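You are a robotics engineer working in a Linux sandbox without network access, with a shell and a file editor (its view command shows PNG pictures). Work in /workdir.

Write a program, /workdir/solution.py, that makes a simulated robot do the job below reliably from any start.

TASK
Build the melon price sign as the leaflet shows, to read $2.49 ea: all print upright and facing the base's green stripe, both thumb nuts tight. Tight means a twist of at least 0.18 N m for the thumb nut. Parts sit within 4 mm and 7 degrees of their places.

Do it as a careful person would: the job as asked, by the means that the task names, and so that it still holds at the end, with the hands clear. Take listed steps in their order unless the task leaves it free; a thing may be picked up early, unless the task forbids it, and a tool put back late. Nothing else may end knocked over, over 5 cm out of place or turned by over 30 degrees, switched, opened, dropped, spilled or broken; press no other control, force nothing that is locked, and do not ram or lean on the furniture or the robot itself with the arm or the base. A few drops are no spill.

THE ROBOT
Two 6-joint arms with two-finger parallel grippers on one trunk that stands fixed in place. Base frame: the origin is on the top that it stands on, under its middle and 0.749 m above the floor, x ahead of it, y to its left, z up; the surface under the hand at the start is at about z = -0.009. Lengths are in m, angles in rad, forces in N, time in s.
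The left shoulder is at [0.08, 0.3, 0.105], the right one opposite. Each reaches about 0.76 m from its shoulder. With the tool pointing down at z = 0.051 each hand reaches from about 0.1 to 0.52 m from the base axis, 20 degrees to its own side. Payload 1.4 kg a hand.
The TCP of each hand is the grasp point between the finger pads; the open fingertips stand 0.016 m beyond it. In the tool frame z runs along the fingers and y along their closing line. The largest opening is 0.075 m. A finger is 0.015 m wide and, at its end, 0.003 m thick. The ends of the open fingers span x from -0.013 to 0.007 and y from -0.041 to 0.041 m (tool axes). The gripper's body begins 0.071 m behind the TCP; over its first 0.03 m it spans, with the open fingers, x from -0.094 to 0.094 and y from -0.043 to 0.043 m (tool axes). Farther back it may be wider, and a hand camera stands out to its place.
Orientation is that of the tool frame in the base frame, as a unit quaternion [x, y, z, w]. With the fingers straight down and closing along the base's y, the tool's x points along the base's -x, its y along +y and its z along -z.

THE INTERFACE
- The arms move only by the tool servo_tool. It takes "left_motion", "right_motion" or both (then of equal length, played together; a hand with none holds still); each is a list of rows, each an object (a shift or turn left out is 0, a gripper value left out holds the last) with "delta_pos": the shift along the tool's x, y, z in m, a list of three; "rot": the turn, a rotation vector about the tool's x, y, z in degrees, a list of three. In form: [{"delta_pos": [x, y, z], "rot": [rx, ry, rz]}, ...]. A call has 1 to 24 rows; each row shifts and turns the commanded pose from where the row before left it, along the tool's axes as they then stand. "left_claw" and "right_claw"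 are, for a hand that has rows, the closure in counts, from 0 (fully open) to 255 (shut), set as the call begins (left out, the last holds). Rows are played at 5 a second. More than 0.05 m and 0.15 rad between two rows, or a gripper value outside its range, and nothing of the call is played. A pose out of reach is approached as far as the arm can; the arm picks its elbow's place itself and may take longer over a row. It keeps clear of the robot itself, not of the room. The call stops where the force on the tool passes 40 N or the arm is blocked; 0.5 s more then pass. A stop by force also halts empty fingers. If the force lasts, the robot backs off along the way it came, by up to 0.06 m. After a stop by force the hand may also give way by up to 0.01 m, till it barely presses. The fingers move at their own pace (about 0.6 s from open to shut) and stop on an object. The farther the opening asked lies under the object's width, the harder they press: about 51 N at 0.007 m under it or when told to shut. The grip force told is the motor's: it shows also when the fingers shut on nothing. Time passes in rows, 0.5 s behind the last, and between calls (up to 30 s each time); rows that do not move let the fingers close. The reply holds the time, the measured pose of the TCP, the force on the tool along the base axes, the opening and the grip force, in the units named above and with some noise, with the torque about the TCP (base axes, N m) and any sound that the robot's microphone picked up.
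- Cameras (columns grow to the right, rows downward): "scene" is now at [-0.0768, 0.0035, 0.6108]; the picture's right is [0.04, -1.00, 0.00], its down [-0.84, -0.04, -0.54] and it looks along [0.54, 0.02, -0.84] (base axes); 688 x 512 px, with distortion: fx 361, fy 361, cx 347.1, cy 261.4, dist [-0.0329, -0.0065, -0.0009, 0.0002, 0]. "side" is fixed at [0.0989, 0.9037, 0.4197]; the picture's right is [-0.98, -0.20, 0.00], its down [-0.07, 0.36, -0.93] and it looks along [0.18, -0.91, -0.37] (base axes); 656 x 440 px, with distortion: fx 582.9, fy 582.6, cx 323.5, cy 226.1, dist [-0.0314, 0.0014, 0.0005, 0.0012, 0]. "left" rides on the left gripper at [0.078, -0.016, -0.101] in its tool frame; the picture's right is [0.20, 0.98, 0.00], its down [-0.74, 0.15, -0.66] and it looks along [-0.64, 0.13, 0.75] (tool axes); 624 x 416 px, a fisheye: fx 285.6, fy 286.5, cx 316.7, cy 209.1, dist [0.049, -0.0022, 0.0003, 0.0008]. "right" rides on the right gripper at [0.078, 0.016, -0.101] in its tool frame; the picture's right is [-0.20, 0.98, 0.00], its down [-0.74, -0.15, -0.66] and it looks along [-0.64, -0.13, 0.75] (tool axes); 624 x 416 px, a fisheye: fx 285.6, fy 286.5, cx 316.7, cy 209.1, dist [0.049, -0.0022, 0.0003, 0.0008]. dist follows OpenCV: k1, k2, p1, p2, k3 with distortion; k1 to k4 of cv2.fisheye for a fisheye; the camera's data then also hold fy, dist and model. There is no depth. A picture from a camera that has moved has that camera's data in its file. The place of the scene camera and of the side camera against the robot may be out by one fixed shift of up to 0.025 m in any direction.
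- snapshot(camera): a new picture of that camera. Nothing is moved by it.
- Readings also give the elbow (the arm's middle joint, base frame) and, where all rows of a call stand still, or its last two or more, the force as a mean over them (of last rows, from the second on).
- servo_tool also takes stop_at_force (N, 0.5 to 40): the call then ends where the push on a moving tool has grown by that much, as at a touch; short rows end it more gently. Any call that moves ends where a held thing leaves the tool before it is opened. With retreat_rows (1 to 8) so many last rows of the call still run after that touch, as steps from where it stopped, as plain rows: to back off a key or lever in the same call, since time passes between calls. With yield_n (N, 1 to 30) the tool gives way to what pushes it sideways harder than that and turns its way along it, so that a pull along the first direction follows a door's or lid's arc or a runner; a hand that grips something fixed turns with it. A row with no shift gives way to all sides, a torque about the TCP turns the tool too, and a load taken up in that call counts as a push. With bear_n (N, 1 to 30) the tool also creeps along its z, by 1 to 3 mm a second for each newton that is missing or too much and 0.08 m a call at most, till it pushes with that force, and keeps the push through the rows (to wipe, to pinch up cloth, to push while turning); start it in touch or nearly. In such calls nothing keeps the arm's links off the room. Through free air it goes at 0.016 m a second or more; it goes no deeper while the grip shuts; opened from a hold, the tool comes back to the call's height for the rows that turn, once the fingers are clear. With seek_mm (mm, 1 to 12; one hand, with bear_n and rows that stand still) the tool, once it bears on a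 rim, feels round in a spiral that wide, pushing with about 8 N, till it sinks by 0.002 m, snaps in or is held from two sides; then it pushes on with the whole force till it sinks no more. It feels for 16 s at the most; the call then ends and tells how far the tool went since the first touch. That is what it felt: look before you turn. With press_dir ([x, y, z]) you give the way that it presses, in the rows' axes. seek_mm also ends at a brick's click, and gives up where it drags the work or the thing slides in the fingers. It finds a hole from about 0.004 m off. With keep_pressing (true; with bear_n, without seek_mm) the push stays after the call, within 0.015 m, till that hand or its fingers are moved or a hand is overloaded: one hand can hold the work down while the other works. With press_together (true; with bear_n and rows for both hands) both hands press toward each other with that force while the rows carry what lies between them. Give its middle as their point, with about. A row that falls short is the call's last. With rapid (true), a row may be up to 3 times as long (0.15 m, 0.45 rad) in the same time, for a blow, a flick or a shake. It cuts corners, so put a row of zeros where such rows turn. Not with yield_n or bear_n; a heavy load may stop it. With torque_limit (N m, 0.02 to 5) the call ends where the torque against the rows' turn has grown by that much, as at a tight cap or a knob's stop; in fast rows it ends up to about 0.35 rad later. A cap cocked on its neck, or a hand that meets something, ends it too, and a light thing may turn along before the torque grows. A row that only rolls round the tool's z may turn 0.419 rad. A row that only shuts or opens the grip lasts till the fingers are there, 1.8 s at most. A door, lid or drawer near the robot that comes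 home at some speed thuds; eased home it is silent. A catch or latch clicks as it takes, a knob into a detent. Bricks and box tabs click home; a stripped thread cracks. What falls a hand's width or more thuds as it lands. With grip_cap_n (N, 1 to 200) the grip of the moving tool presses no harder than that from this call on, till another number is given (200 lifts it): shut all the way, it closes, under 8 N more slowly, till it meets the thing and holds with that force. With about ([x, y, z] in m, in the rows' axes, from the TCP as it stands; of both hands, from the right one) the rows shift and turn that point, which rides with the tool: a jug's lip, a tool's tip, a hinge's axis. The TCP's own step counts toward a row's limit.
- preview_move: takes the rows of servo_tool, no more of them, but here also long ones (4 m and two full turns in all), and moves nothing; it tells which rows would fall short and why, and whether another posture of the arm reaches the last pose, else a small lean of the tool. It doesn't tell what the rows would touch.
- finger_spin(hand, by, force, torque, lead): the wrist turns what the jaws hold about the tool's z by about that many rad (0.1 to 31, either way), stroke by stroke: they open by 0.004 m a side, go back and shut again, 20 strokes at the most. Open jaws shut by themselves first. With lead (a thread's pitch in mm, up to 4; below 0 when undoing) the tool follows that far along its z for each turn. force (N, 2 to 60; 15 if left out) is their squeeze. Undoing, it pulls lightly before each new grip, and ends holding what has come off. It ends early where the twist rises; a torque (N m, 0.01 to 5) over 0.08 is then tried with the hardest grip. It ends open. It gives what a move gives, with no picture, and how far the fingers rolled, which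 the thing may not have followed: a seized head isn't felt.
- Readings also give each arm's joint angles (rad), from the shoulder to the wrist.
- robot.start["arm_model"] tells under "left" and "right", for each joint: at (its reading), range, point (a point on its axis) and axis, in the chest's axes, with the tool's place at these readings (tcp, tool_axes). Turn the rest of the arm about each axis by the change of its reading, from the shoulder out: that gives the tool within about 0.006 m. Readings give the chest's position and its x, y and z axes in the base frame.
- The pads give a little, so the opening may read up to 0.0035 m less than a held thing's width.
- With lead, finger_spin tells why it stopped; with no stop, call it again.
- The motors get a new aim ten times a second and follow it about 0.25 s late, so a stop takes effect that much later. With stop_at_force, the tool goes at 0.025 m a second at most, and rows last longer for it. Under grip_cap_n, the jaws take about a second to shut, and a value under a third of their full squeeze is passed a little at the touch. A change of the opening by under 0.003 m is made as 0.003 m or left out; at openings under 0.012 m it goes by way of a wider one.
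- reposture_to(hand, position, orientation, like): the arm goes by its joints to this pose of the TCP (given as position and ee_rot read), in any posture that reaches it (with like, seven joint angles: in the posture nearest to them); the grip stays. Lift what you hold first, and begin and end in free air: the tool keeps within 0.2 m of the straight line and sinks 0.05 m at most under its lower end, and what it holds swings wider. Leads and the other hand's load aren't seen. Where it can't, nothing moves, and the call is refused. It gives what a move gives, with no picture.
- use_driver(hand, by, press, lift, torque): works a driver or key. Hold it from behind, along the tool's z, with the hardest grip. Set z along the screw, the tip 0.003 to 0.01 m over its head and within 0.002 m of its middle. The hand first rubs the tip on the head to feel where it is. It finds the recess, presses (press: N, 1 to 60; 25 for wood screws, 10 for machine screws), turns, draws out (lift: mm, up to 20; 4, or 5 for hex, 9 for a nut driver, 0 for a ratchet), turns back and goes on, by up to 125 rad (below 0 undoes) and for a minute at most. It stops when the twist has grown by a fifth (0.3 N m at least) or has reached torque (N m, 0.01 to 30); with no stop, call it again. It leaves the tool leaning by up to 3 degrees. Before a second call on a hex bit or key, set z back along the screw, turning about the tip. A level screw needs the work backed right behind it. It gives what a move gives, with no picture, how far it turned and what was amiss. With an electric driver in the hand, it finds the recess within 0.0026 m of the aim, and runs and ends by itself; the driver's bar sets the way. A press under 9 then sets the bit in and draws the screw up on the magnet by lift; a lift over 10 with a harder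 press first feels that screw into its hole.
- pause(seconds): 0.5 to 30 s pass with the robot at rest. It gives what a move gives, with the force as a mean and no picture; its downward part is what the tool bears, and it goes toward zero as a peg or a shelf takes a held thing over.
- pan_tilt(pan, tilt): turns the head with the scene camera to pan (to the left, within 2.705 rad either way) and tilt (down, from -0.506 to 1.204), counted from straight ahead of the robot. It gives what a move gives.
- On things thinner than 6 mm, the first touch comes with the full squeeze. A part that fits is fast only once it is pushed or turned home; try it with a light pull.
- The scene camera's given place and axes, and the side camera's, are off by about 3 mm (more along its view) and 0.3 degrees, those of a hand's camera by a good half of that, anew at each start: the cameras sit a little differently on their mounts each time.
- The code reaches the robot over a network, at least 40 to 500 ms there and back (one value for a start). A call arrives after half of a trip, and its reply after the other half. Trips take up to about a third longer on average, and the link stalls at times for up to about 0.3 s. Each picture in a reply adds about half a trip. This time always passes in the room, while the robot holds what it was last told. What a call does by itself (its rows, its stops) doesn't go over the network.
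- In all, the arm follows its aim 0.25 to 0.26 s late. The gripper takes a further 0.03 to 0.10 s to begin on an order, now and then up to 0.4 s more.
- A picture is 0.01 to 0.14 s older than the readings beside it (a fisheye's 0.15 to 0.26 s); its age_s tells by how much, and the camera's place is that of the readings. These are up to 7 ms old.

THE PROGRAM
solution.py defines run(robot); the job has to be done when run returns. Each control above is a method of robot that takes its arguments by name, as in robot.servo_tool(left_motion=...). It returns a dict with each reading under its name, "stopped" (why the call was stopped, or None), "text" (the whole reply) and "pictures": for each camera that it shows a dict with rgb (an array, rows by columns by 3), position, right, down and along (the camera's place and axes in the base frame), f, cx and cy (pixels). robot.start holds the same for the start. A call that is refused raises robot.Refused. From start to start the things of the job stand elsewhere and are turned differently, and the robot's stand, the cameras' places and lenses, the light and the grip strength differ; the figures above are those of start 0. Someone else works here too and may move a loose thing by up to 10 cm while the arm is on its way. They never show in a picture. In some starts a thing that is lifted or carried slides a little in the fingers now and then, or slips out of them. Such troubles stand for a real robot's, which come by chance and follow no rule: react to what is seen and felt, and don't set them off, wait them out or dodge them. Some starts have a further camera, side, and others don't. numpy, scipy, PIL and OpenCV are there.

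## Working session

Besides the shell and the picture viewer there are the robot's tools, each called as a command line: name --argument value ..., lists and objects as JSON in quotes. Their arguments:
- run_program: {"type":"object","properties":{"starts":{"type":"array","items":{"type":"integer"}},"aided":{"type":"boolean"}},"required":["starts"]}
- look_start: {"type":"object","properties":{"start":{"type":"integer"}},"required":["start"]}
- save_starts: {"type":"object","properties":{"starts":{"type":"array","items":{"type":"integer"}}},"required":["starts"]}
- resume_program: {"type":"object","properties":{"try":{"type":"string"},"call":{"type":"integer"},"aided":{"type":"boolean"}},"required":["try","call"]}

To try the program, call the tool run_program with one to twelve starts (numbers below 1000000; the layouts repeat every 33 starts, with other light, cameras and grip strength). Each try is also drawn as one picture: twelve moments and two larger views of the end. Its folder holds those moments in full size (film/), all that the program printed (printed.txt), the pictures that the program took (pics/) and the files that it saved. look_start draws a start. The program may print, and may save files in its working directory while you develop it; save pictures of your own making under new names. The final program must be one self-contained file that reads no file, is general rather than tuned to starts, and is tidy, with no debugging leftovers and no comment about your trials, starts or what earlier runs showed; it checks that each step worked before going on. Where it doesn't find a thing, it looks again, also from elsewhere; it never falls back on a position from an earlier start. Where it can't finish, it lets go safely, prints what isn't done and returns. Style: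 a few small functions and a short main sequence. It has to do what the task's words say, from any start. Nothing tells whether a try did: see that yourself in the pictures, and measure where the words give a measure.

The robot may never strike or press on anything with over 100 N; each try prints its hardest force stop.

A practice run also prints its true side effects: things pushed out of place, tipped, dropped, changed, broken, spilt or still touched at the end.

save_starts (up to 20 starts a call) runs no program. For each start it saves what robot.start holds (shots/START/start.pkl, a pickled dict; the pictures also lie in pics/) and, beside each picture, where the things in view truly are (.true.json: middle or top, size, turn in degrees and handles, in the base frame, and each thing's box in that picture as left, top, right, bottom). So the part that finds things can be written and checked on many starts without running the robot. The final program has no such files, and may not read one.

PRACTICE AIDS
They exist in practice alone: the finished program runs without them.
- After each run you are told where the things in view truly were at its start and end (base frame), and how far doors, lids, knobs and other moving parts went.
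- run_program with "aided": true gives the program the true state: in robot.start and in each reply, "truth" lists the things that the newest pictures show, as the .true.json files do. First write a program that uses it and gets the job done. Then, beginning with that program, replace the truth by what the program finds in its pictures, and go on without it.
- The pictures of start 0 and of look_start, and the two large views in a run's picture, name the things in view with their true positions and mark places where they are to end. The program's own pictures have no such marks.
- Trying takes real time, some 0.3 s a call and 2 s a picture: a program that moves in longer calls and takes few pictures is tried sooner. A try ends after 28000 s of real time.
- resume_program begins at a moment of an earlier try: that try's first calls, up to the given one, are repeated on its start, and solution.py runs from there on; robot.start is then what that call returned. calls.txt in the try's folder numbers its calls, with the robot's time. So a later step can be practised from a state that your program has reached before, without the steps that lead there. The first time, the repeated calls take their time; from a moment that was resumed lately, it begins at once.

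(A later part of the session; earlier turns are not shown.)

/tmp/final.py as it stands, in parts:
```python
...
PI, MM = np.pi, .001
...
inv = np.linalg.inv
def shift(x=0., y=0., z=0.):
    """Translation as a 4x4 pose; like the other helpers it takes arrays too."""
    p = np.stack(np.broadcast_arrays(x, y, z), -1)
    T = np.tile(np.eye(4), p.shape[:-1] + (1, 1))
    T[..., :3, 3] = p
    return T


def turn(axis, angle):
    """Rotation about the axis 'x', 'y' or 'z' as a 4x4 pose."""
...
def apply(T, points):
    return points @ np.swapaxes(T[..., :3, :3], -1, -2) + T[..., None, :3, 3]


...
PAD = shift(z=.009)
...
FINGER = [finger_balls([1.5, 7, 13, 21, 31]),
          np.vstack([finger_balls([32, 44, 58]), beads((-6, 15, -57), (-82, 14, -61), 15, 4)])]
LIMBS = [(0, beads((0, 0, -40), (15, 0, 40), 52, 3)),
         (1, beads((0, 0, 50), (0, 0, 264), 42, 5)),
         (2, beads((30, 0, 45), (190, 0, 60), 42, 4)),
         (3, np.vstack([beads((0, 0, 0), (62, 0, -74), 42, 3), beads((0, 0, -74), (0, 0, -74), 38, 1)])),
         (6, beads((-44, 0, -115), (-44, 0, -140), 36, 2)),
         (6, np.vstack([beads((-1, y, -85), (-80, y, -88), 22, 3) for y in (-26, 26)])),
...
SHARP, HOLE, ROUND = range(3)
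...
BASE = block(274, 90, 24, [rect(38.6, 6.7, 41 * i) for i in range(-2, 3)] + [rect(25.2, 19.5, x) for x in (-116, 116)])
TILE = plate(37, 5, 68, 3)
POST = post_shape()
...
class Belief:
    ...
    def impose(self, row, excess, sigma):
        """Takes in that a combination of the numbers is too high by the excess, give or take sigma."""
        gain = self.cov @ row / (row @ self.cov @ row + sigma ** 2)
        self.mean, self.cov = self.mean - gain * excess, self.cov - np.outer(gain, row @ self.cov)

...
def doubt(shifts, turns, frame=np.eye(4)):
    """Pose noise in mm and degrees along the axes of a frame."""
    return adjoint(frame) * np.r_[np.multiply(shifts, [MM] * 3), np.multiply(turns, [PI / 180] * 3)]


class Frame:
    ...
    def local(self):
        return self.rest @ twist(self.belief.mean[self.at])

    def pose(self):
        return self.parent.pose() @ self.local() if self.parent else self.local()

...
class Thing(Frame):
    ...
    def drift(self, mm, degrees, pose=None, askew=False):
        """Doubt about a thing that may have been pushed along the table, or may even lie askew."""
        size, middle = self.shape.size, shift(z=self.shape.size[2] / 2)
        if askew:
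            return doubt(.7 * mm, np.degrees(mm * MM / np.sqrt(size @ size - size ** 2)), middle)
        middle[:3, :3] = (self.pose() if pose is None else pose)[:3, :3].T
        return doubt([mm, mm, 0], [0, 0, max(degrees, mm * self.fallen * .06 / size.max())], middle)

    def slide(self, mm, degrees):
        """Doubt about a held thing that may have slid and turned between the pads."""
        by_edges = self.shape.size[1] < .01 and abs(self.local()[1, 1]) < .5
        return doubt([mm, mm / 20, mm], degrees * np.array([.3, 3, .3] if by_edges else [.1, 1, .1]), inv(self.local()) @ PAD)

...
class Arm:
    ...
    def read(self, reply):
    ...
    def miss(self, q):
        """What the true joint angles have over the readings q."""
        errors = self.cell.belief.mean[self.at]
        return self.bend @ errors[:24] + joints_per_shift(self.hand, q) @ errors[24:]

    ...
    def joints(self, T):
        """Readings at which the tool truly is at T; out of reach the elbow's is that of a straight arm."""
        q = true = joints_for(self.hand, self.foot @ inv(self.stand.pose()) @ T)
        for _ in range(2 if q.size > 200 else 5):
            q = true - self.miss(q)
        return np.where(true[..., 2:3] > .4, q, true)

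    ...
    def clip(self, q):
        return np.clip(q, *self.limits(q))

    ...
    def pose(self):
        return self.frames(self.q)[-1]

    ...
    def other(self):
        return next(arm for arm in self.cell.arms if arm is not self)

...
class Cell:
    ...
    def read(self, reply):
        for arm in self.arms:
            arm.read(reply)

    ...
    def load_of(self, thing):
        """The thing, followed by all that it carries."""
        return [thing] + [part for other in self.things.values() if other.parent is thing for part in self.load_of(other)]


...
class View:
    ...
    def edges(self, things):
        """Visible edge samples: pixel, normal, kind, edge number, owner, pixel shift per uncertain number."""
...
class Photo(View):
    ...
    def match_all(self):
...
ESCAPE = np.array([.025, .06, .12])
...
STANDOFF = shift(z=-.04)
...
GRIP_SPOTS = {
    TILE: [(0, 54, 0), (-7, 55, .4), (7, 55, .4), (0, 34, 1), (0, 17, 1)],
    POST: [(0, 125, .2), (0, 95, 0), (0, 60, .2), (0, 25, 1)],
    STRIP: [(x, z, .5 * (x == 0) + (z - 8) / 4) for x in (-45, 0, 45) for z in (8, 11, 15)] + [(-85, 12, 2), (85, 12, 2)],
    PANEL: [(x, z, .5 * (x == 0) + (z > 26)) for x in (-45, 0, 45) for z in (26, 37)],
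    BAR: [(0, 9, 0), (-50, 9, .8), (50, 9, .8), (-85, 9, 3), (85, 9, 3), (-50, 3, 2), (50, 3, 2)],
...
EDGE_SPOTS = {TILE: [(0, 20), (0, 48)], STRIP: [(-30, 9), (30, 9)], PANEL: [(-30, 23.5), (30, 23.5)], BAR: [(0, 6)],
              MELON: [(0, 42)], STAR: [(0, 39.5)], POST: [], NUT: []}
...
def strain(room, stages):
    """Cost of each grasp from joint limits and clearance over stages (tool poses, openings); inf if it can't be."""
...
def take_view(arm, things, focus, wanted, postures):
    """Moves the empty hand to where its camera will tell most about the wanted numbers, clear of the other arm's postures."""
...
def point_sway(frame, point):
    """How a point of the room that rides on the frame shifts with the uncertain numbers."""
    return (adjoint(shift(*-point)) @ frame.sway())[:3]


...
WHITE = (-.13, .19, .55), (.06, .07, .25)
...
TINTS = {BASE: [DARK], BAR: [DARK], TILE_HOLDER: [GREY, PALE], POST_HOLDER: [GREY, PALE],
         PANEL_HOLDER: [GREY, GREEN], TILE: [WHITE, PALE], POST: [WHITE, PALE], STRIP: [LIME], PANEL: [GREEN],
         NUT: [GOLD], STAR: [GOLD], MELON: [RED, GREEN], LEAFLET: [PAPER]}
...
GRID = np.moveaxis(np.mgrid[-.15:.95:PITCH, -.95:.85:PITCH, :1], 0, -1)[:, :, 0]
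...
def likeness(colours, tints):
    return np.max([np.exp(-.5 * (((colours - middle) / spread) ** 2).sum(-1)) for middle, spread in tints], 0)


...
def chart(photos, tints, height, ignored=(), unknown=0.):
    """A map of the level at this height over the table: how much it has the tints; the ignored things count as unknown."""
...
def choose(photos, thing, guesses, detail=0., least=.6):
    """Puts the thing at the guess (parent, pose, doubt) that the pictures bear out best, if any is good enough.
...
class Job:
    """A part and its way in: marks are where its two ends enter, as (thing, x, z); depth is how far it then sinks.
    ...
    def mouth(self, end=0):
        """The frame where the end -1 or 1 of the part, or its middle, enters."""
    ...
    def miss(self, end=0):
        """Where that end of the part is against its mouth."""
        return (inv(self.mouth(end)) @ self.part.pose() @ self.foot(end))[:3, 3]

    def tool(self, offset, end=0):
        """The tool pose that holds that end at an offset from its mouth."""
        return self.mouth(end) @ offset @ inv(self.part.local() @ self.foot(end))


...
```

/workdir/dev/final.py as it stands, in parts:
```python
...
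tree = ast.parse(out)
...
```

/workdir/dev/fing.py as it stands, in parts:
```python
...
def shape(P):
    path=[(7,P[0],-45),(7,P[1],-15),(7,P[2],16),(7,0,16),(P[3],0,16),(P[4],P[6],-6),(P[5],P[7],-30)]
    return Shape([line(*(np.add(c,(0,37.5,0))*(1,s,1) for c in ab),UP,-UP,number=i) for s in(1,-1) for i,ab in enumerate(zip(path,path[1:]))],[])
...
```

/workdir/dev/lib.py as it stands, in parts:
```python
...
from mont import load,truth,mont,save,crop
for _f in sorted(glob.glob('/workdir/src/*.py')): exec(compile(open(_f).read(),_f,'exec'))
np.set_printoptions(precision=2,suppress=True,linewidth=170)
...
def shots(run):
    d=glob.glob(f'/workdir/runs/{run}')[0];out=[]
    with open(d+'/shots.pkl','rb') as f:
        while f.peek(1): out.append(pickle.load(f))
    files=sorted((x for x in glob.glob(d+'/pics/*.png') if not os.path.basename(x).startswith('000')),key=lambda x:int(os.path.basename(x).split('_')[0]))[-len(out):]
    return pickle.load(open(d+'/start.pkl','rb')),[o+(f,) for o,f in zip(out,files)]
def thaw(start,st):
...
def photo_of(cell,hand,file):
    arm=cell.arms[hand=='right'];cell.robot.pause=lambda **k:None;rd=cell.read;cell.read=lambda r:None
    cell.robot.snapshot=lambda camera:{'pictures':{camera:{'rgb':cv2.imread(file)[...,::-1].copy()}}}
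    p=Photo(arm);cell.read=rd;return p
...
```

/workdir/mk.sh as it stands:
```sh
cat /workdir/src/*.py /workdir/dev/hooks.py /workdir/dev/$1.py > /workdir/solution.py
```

```bash
cd /workdir; ./ed <<'E'
@@ b sub
    return LIMBS + [(6, camera)] + [(6, (balls + [0, opening / 2, 0, 0]) * [1, s, 1, 1]) for balls in FINGER for s in (1, -1)]
==
    fingers = [(6, (balls + [0, opening / 2, 0, 0]) * [1, s, 1, 1]) for balls in FINGER for s in (1, -1)]
    return LIMBS + [(6, camera)] + fingers
@@ c sub
        return doubt([mm, mm / 20, mm], degrees * np.array([.3, 3, .3] if by_edges else [.1, 1, .1]), inv(self.local()) @ PAD)
==
        turns = degrees * np.array([.3, 3, .3] if by_edges else [.1, 1, .1])
        return doubt([mm, mm / 20, mm], turns, inv(self.local()) @ PAD)
@@ d sub
                keep &= (edges[:, 12] != HOLE) | (np.abs(apply(inv(part.pose()), points)) > part.shape.size / [2, 2, 1] + .003).any(1)
==
                filled = (np.abs(apply(inv(part.pose()), points)) <= part.shape.size / [2, 2, 1] + .003).all(1)
                keep &= ~(filled & (edges[:, 12] == HOLE))
@@ d span
            keep &= np.diff(np.floor(
==
            nudged = 
==
            spacing = grain * (2 if thing.parent in self.cell.arms else 3.5)
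            keep &= np.diff(np.floor(np.cumsum(np.minimum(length / spacing, 1) * keep)), prepend=0) > 0
            normals = along[:, ::-1] * [-1, 1] * (grain / length)[:, None]
            points, pixels, normals, grain = (values[keep] for values in (points, pixels, normals, grain[:, None]))
@@ d sub
H / grain[keep, None] ** 2])
==
H / grain ** 2])
@@ e sub
        for way_out in (T @ shift(z=-ESCAPE), shift(z=ESCAPE) @ T, T @ shift(ESCAPE, 0, -ESCAPE), T @ shift(-ESCAPE, 0, -ESCAPE)):
            path = tree[0]
            for via in arm.clip(arm.joints(way_out)):
==
        back, *sideways = (T @ shift(side * ESCAPE, 0, -ESCAPE) for side in (0, 1, -1))
        for escape in (back, shift(z=ESCAPE) @ T, *sideways):
            path = tree[0]
            for via in arm.clip(arm.joints(escape)):
@@ f span
    return ([(shift(x * MM, 0, z * MM) @ face, width, cost)
==
def grasps_of
==
    by_faces = [(shift(x * MM, 0, z * MM) @ face, width, cost) for x, z, cost in GRIP_SPOTS[shape] for face, width in faces]
    return by_faces + [(shift(x * MM, y, z * MM) @ edges, span, 4 + 300 * abs(y))
                       for x, z in EDGE_SPOTS[shape] for y in (-.006, 0, .006)]


@@ f sub
    """Moves the empty hand to where its camera will tell most about the wanted numbers, clear of the other arm's postures."""
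==
    """Moves the empty hand to where its camera tells most about the wanted numbers, clear of the other arm's postures."""
@@ g sub
    return [photo.found[thing], (likeness(colours, TINTS[thing.shape])[seen] > .1).sum()], [photo.expected[thing], seen.sum()]
==
    tinted = likeness(colours, TINTS[thing.shape])[seen] > .1
    return [photo.found[thing], tinted.sum()], [photo.expected[thing], seen.sum()]
@@ g sub
    """Fits the things to the pictures; returns the share of their edges and colours that is there, and how much was expected."""
==
    """Fits the things to the pictures; returns the share of their edges and colours found, and how much was expected."""
@@ g sub
    return thing.cell.top * chart(photos, [WHITE] if shape in (TILE, POST) else TINTS[shape], height, alike, .35 * thing.fallen)
==
    tints = [WHITE] if shape in (TILE, POST) else TINTS[shape]
    return thing.cell.top * chart(photos, tints, height, alike, .35 * thing.fallen)
@@ g sub
    return [(thing.cell.table, T, thing.drift(5, 2, T)) for T in places if shape is not BASE or T[:, 0] @ thing.local()[:, 0] > 0]
==
    return [(thing.cell.table, T, thing.drift(5, 2, T))
            for T in places if shape is not BASE or T[:, 0] @ thing.local()[:, 0] > 0]
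@@ g sub
    return GRID[outline[:, 0, 1], outline[:, 0, 0]], turn('z', np.radians(np.arange(0, 360, 90) - cv2.minAreaRect(outline)[2]))
==
    sides = turn('z', np.radians(np.arange(0, 360, 90) - cv2.minAreaRect(outline)[2]))
    return GRID[outline[:, 0, 1], outline[:, 0, 0]], sides
@@ h span
    slips = PAD @ turn(
==
def hand_over
==
    pivots = PAD @ turn('y', np.linspace(-.9, .9, 13)) @ inv(PAD)
    slips = [pivot @ part.rest @ shift(z=z) for z in (0, -.008, .008, -.016) for pivot in pivots]
    choose(photos, part, [(arm, T, part.slide(5, 4)) for T in [part.local(), *slips]], detail=.25, least=.4)


@@ h sub
        tipped = [shift(corner, 0, self.depth + z) @ turn('y', tip) @ shift(-corner) for z in (.002 * held - .006, .009) if tip]
==
        tipped = [shift(corner, 0, self.depth + z) @ turn('y', tip) @ shift(-corner)
                  for z in (.002 * held - .006, .009) if tip]
@@ h span
        if job.miss(end)[2] < -.004 and abs(normal
==
def shake
==
        offset = normal @ (point - origin)
        if job.miss(end)[2] < -.004 and abs(offset) < .004:
            host.belief.impose(normal @ (point_sway(job.part, point) - point_sway(host, point)), offset, .0007)


@@ h sub
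    base, *parts = cell.load_of(cell.things['base'])
    for part in parts:
==
    for part in cell.load_of(cell.things['base'])[1:]:
@@ h span
def wanted(job):
==
def held_up
==
def miss_sway(job):
    """How the part's two ends shift against their mouths with the uncertain numbers, weighted by what matters most."""
    rows = []
    for end, (host, _, _) in zip((-1, 1), job.marks):
        point = job.mouth(end)[:3, 3]
        rows.append((job.mouth()[:3, :3] * [.7, 1, .5]).T @ (point_sway(job.part, point) - point_sway(host, point)))
    return np.vstack(rows)


def call_watcher(arm, job):
    """Brings the other camera to watch the part go in."""
    postures = [arm.joints(job.tool(shift(z=z)) @ back) for z in (.006, -job.depth) for back in (np.eye(4), STANDOFF)]
    things = [job.part] + arm.cell.load_of(arm.cell.things['base'])
    if take_view(arm.other(), things, job.mouth()[:3, 3], miss_sway(job), postures + [arm.q]):
        job.cameras.append(arm.other())


@@ h sub
        return max(np.abs((job.miss(e) - slant[:3, 3])[:2] * [.4 if end else 1, 1]).max() for e in ([end] if end else [-1, 1]))

    for attempt in range(4):
==
        misses = np.array([job.miss(e) - slant[:3, 3] for e in ([end] if end else [-1, 1])])
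        return np.abs(misses * [.4 if end else 1, 1, 0]).max()

    for _ in range(4):
@@ h span
        stages = [(nut.pose() @ shift(z=z
==
        for good, run in
==
        tools = [nut.pose() @ shift(z=z - nut.local()[2, 3]) @ turn('z', angles) @ grasp for z in NUT_RANGE]
        cost = strain(room, [(T, np.full(len(T), .04)) for T in tools])
@@ h span
        for good, run in
==
    if not strokes
==
        for good, stretch in itertools.groupby(range(len(angles)), lambda k: cost[k] < 5):
            stretch = list(stretch)
            if good and len(stretch) > 4:
                strokes.append((min(len(stretch), 20) - 12 * tilt, arm, grasp, angles[stretch][:22]))
@@ h sub
- sunk, .154, .161)
==
- sunk, *NUT_RANGE)
@@ h sub
STROKE_STEP = .12
==
NUT_RANGE = (.154, .161)
STROKE_STEP = .12
@@ h sub
        return Job(things[name], [(host, x + end * half, host.shape.size[2]) for end in (-1, 1)], abs(half), depth, **options)
==
        marks = [(host, x + end * half, host.shape.size[2]) for end in (-1, 1)]
        return Job(things[name], marks, abs(half), depth, **options)
@@ h sub
# ---------------------------------------------------------------- the job


==
# ---------------------------------------------------------------- the job

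@@ a sub
import collections
==
"""Builds the melon price sign: tiles, posts, origin strip, name panel, cross bar, thumb nuts and toppers.

The hand cameras find the parts by colour and measure them by their edges. One running estimate holds the poses of all
things together with the errors of both arms, and every grasp and insertion is steered and checked by it.
"""
import collections
E
python dev/final.py /tmp/final.py; grep -n -A3 "the job$" src/h_task.py; grep -n -B3 "^def shake\|^def held_up\|^def hand_over\|^def grasps_of" src/*.py | cut -c1-90; sed -n '/^def longest_stroke/,/^def swing/p' src/h_task.py; sed -n '/def edges/,/^SPHERE/p' src/d_vision.py
```

```text
unused: ['_', '__exit__', 'run']
undefined: []
2262 lines; longest 125 ; >125: 0
496:# ---------------------------------------------------------------- the job
497-
498-def jobs_of(things):
499-    base, bar, posts = things['base'], things['cross bar'], [things['post 1'], things['post 2']]
src/f_plan.py-33-                       for x, z in EDGE_SPOTS[shape] for y in (-.006, 0, 
src/f_plan.py-34-
src/f_plan.py-35-
src/f_plan.py:36:def grasps_of(shape):
--
src/f_plan.py-89-    return places
src/f_plan.py-90-
src/f_plan.py-91-
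src/f_plan.py:92:def hand_over_costs(arms, poses, widths, places):
--
src/h_task.py-72-    choose(photos, part, [(arm, T, part.slide(5, 4)) for T in [part.local
src/h_task.py-73-
src/h_task.py-74-
src/h_task.py:75:def hand_over(arm, part, grasp, width):
--
src/h_task.py-253-            host.belief.impose(normal @ (point_sway(job.part, point) - p
src/h_task.py-254-
src/h_task.py-255-
src/h_task.py:256:def shake(cell):
--
src/h_task.py-276-        job.cameras.append(arm.other())
src/h_task.py-277-
src/h_task.py-278-
src/h_task.py:279:def held_up(arm, job, offset, end=0):
def longest_stroke(cell, nut):
    """The arm, the grasp and the angles about the stud for the longest clockwise stroke."""
    angles, strokes = np.arange(PI, -2 * PI, -STROKE_STEP), []
    for arm, tilt in itertools.product(cell.arms, np.radians(range(15, 41, 5))):
        grasp, room = shift(z=.013 + .0025 * tilt) @ turn('y', -tilt) @ DOWN @ inv(PAD), Room(arm, [nut], [])
        tools = [nut.pose() @ shift(z=z - nut.local()[2, 3]) @ turn('z', angles) @ grasp for z in NUT_RANGE]
        cost = strain(room, [(T, np.full(len(T), .04)) for T in tools])
        for good, stretch in itertools.groupby(range(len(angles)), lambda k: cost[k] < 5):
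            stretch = list(stretch)
            if good and len(stretch) > 4:
                strokes.append((min(len(stretch), 20) - 12 * tilt, arm, grasp, angles[stretch][:22]))
    if not strokes:
        raise Setback(f'no hand can turn the {nut.name}')
    return max(strokes, key=first)[1:]


def swing(arm, nut, grasp, angles, **options):
    def edges(self, things):
        """Visible edge samples: pixel, normal, kind, edge number, owner, pixel shift per uncertain number."""
        camera, camera_sway, found = self.arm.camera.pose(), self.arm.camera.sway(), []
        to_camera, eye = inv(camera), camera[:3, 3]
        for owner, thing in enumerate(things):
            T, edges = thing.pose(), thing.shape.edges
            points = apply(T, edges[:, :3])
            facing = (edges[:, 6:12].reshape(-1, 2, 3) @ ((eye - points) @ T[:3, :3])[..., None])[..., 0] > 0
            pixels, keep = self.pixels(points)
            keep &= facing.any(1) & ~(facing.all(1) & (edges[:, 12] == ROUND))
            for part in self.cell.load_of(thing)[1:]:
                filled = (np.abs(apply(inv(part.pose()), points)) <= part.shape.size / [2, 2, 1] + .003).all(1)
                keep &= ~(filled & (edges[:, 12] == HOLE))
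            along = self.project(apply(to_camera @ T, edges[:, :3] + edges[:, 3:6])) - pixels
            length = norm(along, axis=1) + 1e-9
            grain = np.hypot(1, .08 / norm(points - eye, axis=1))
            spacing = grain * (2 if thing.parent in self.cell.arms else 3.5)
            keep &= np.diff(np.floor(np.cumsum(np.minimum(length / spacing, 1) * keep)), prepend=0) > 0
            normals = along[:, ::-1] * [-1, 1] * (grain / length)[:, None]
            points, pixels, normals, grain = (values[keep] for values in (points, pixels, normals, grain[:, None]))
            nudged = self.project(apply(to_camera, points[:, None] + 1e-5 * np.eye(3))) - pixels[:, None]
            slope = (nudged @ normals[..., None])[..., 0] / 1e-5
            H = np.c_[slope, np.cross(points, slope)] @ (thing.sway() - camera_sway)
            H[:, self.arm.lens] = np.c_[((pixels - [self.data['cx'], self.data['cy']]) * normals).sum(1), normals]
            found.append(np.c_[points, pixels, normals, edges[keep, 12:], np.full(len(H), owner), H / grain ** 2])
        found = np.vstack(found)
        for thing in self.cell.things.values():
            if len(found):
                found = found[~hidden(eye, found[:, :3], thing, thing in things and found[:, 9] == things.index(thing))]
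        return found[:, 3:5], found[:, 5:7], *found[:, 7:10].T.astype(int), found[:, 10:]


SPHERE = np.array([p / norm(p) for p in itertools.product((-1, 0, 1), repeat=3) if any(p)])
```

```bash
cd /workdir/dev; cat > eq.py <<'E'
import sys
code=open('lib.py').read().replace('/workdir/src/',sys.argv[1]); exec(code)
start,S=shots('028_start134')
for k in (100,300,485):
    h,st,_,f=S[k]; cell=thaw(start,st); p=photo_of(cell,h,f).match_all(); print(k,sum(p.found.values()),np.abs(cell.belief.mean).sum())
E
python eq.py /workdir/src/; python eq.py /tmp/src028/; cat /tmp/dry0.txt /tmp/dry1.txt | grep -o "^[0-9][0-9]* \|!!.*\|.*Error.*" | tr '\n' ' '
```

```text
100 207.40821297585404 3.9875774996943694
300 53.1022365320251 3.1305941380572135
485 266.61342284801566 3.1267920705601138
100 207.40821297585404 3.9875774996943694
300 53.1022365320251 3.1305941380572135
485 266.61342284801566 3.1267920705601138
0  2  4  6  8  10  12  14  16  18  20  22  24  3  5  7  9  11  13  15  17  19  21  23  25  27  29  
```

```bash
cat /tmp/bash_jobs.1000/dfd8f22d679f/stdout; cd /workdir; bash mk.sh m3; cd dev; timeout 400 python dry.py "[4]" 2>&1 | tail -5 | cut -c1-300
```

```text
(python3 dry.py "$1[::2]" > /tmp/dry0.txt 2>&1) & python3 dry.py "$1[1::2]" > /tmp/dry1.txt 2>&1; wait
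cat /tmp/dry0.txt /tmp/dry1.txt | grep -o "^[0-9][0-9]* \|!!.*\|.*Error.*" | sed "s/array//g; s/\['fetch', 'plan', 'plan'\]//" | tr '\n' ' ' | sed 's/!!/\n!!/g'
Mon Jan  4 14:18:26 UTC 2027
0  2  4  6  8  10  12  14  16  18  20  22  24  26  28  30  32  1  3  5  7  9  11  13  15  17  19  21  23  25  27  29  31  
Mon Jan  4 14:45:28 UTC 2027
4 view 4.6 $:r-10 2.:r-15 4:r-10 9:l5>r-140>l-30 9:l5>r-140>l-30 9:r-140>l-30 ea:r-25>l140>r-10 ea:r-25>l-140>r-10 ea:l-140>r-10 post1:r-45>l-140>r-20 post1:r-30 post1:r-30 post2:l-25 view 4.0 origi:r30 namep:r-53>l-40 namep:r-52>l-40 cross:r-30 nut1:l-15>T nut1:r-35 nut1:r-35 r96/19 nut2:l-25 r123/
```

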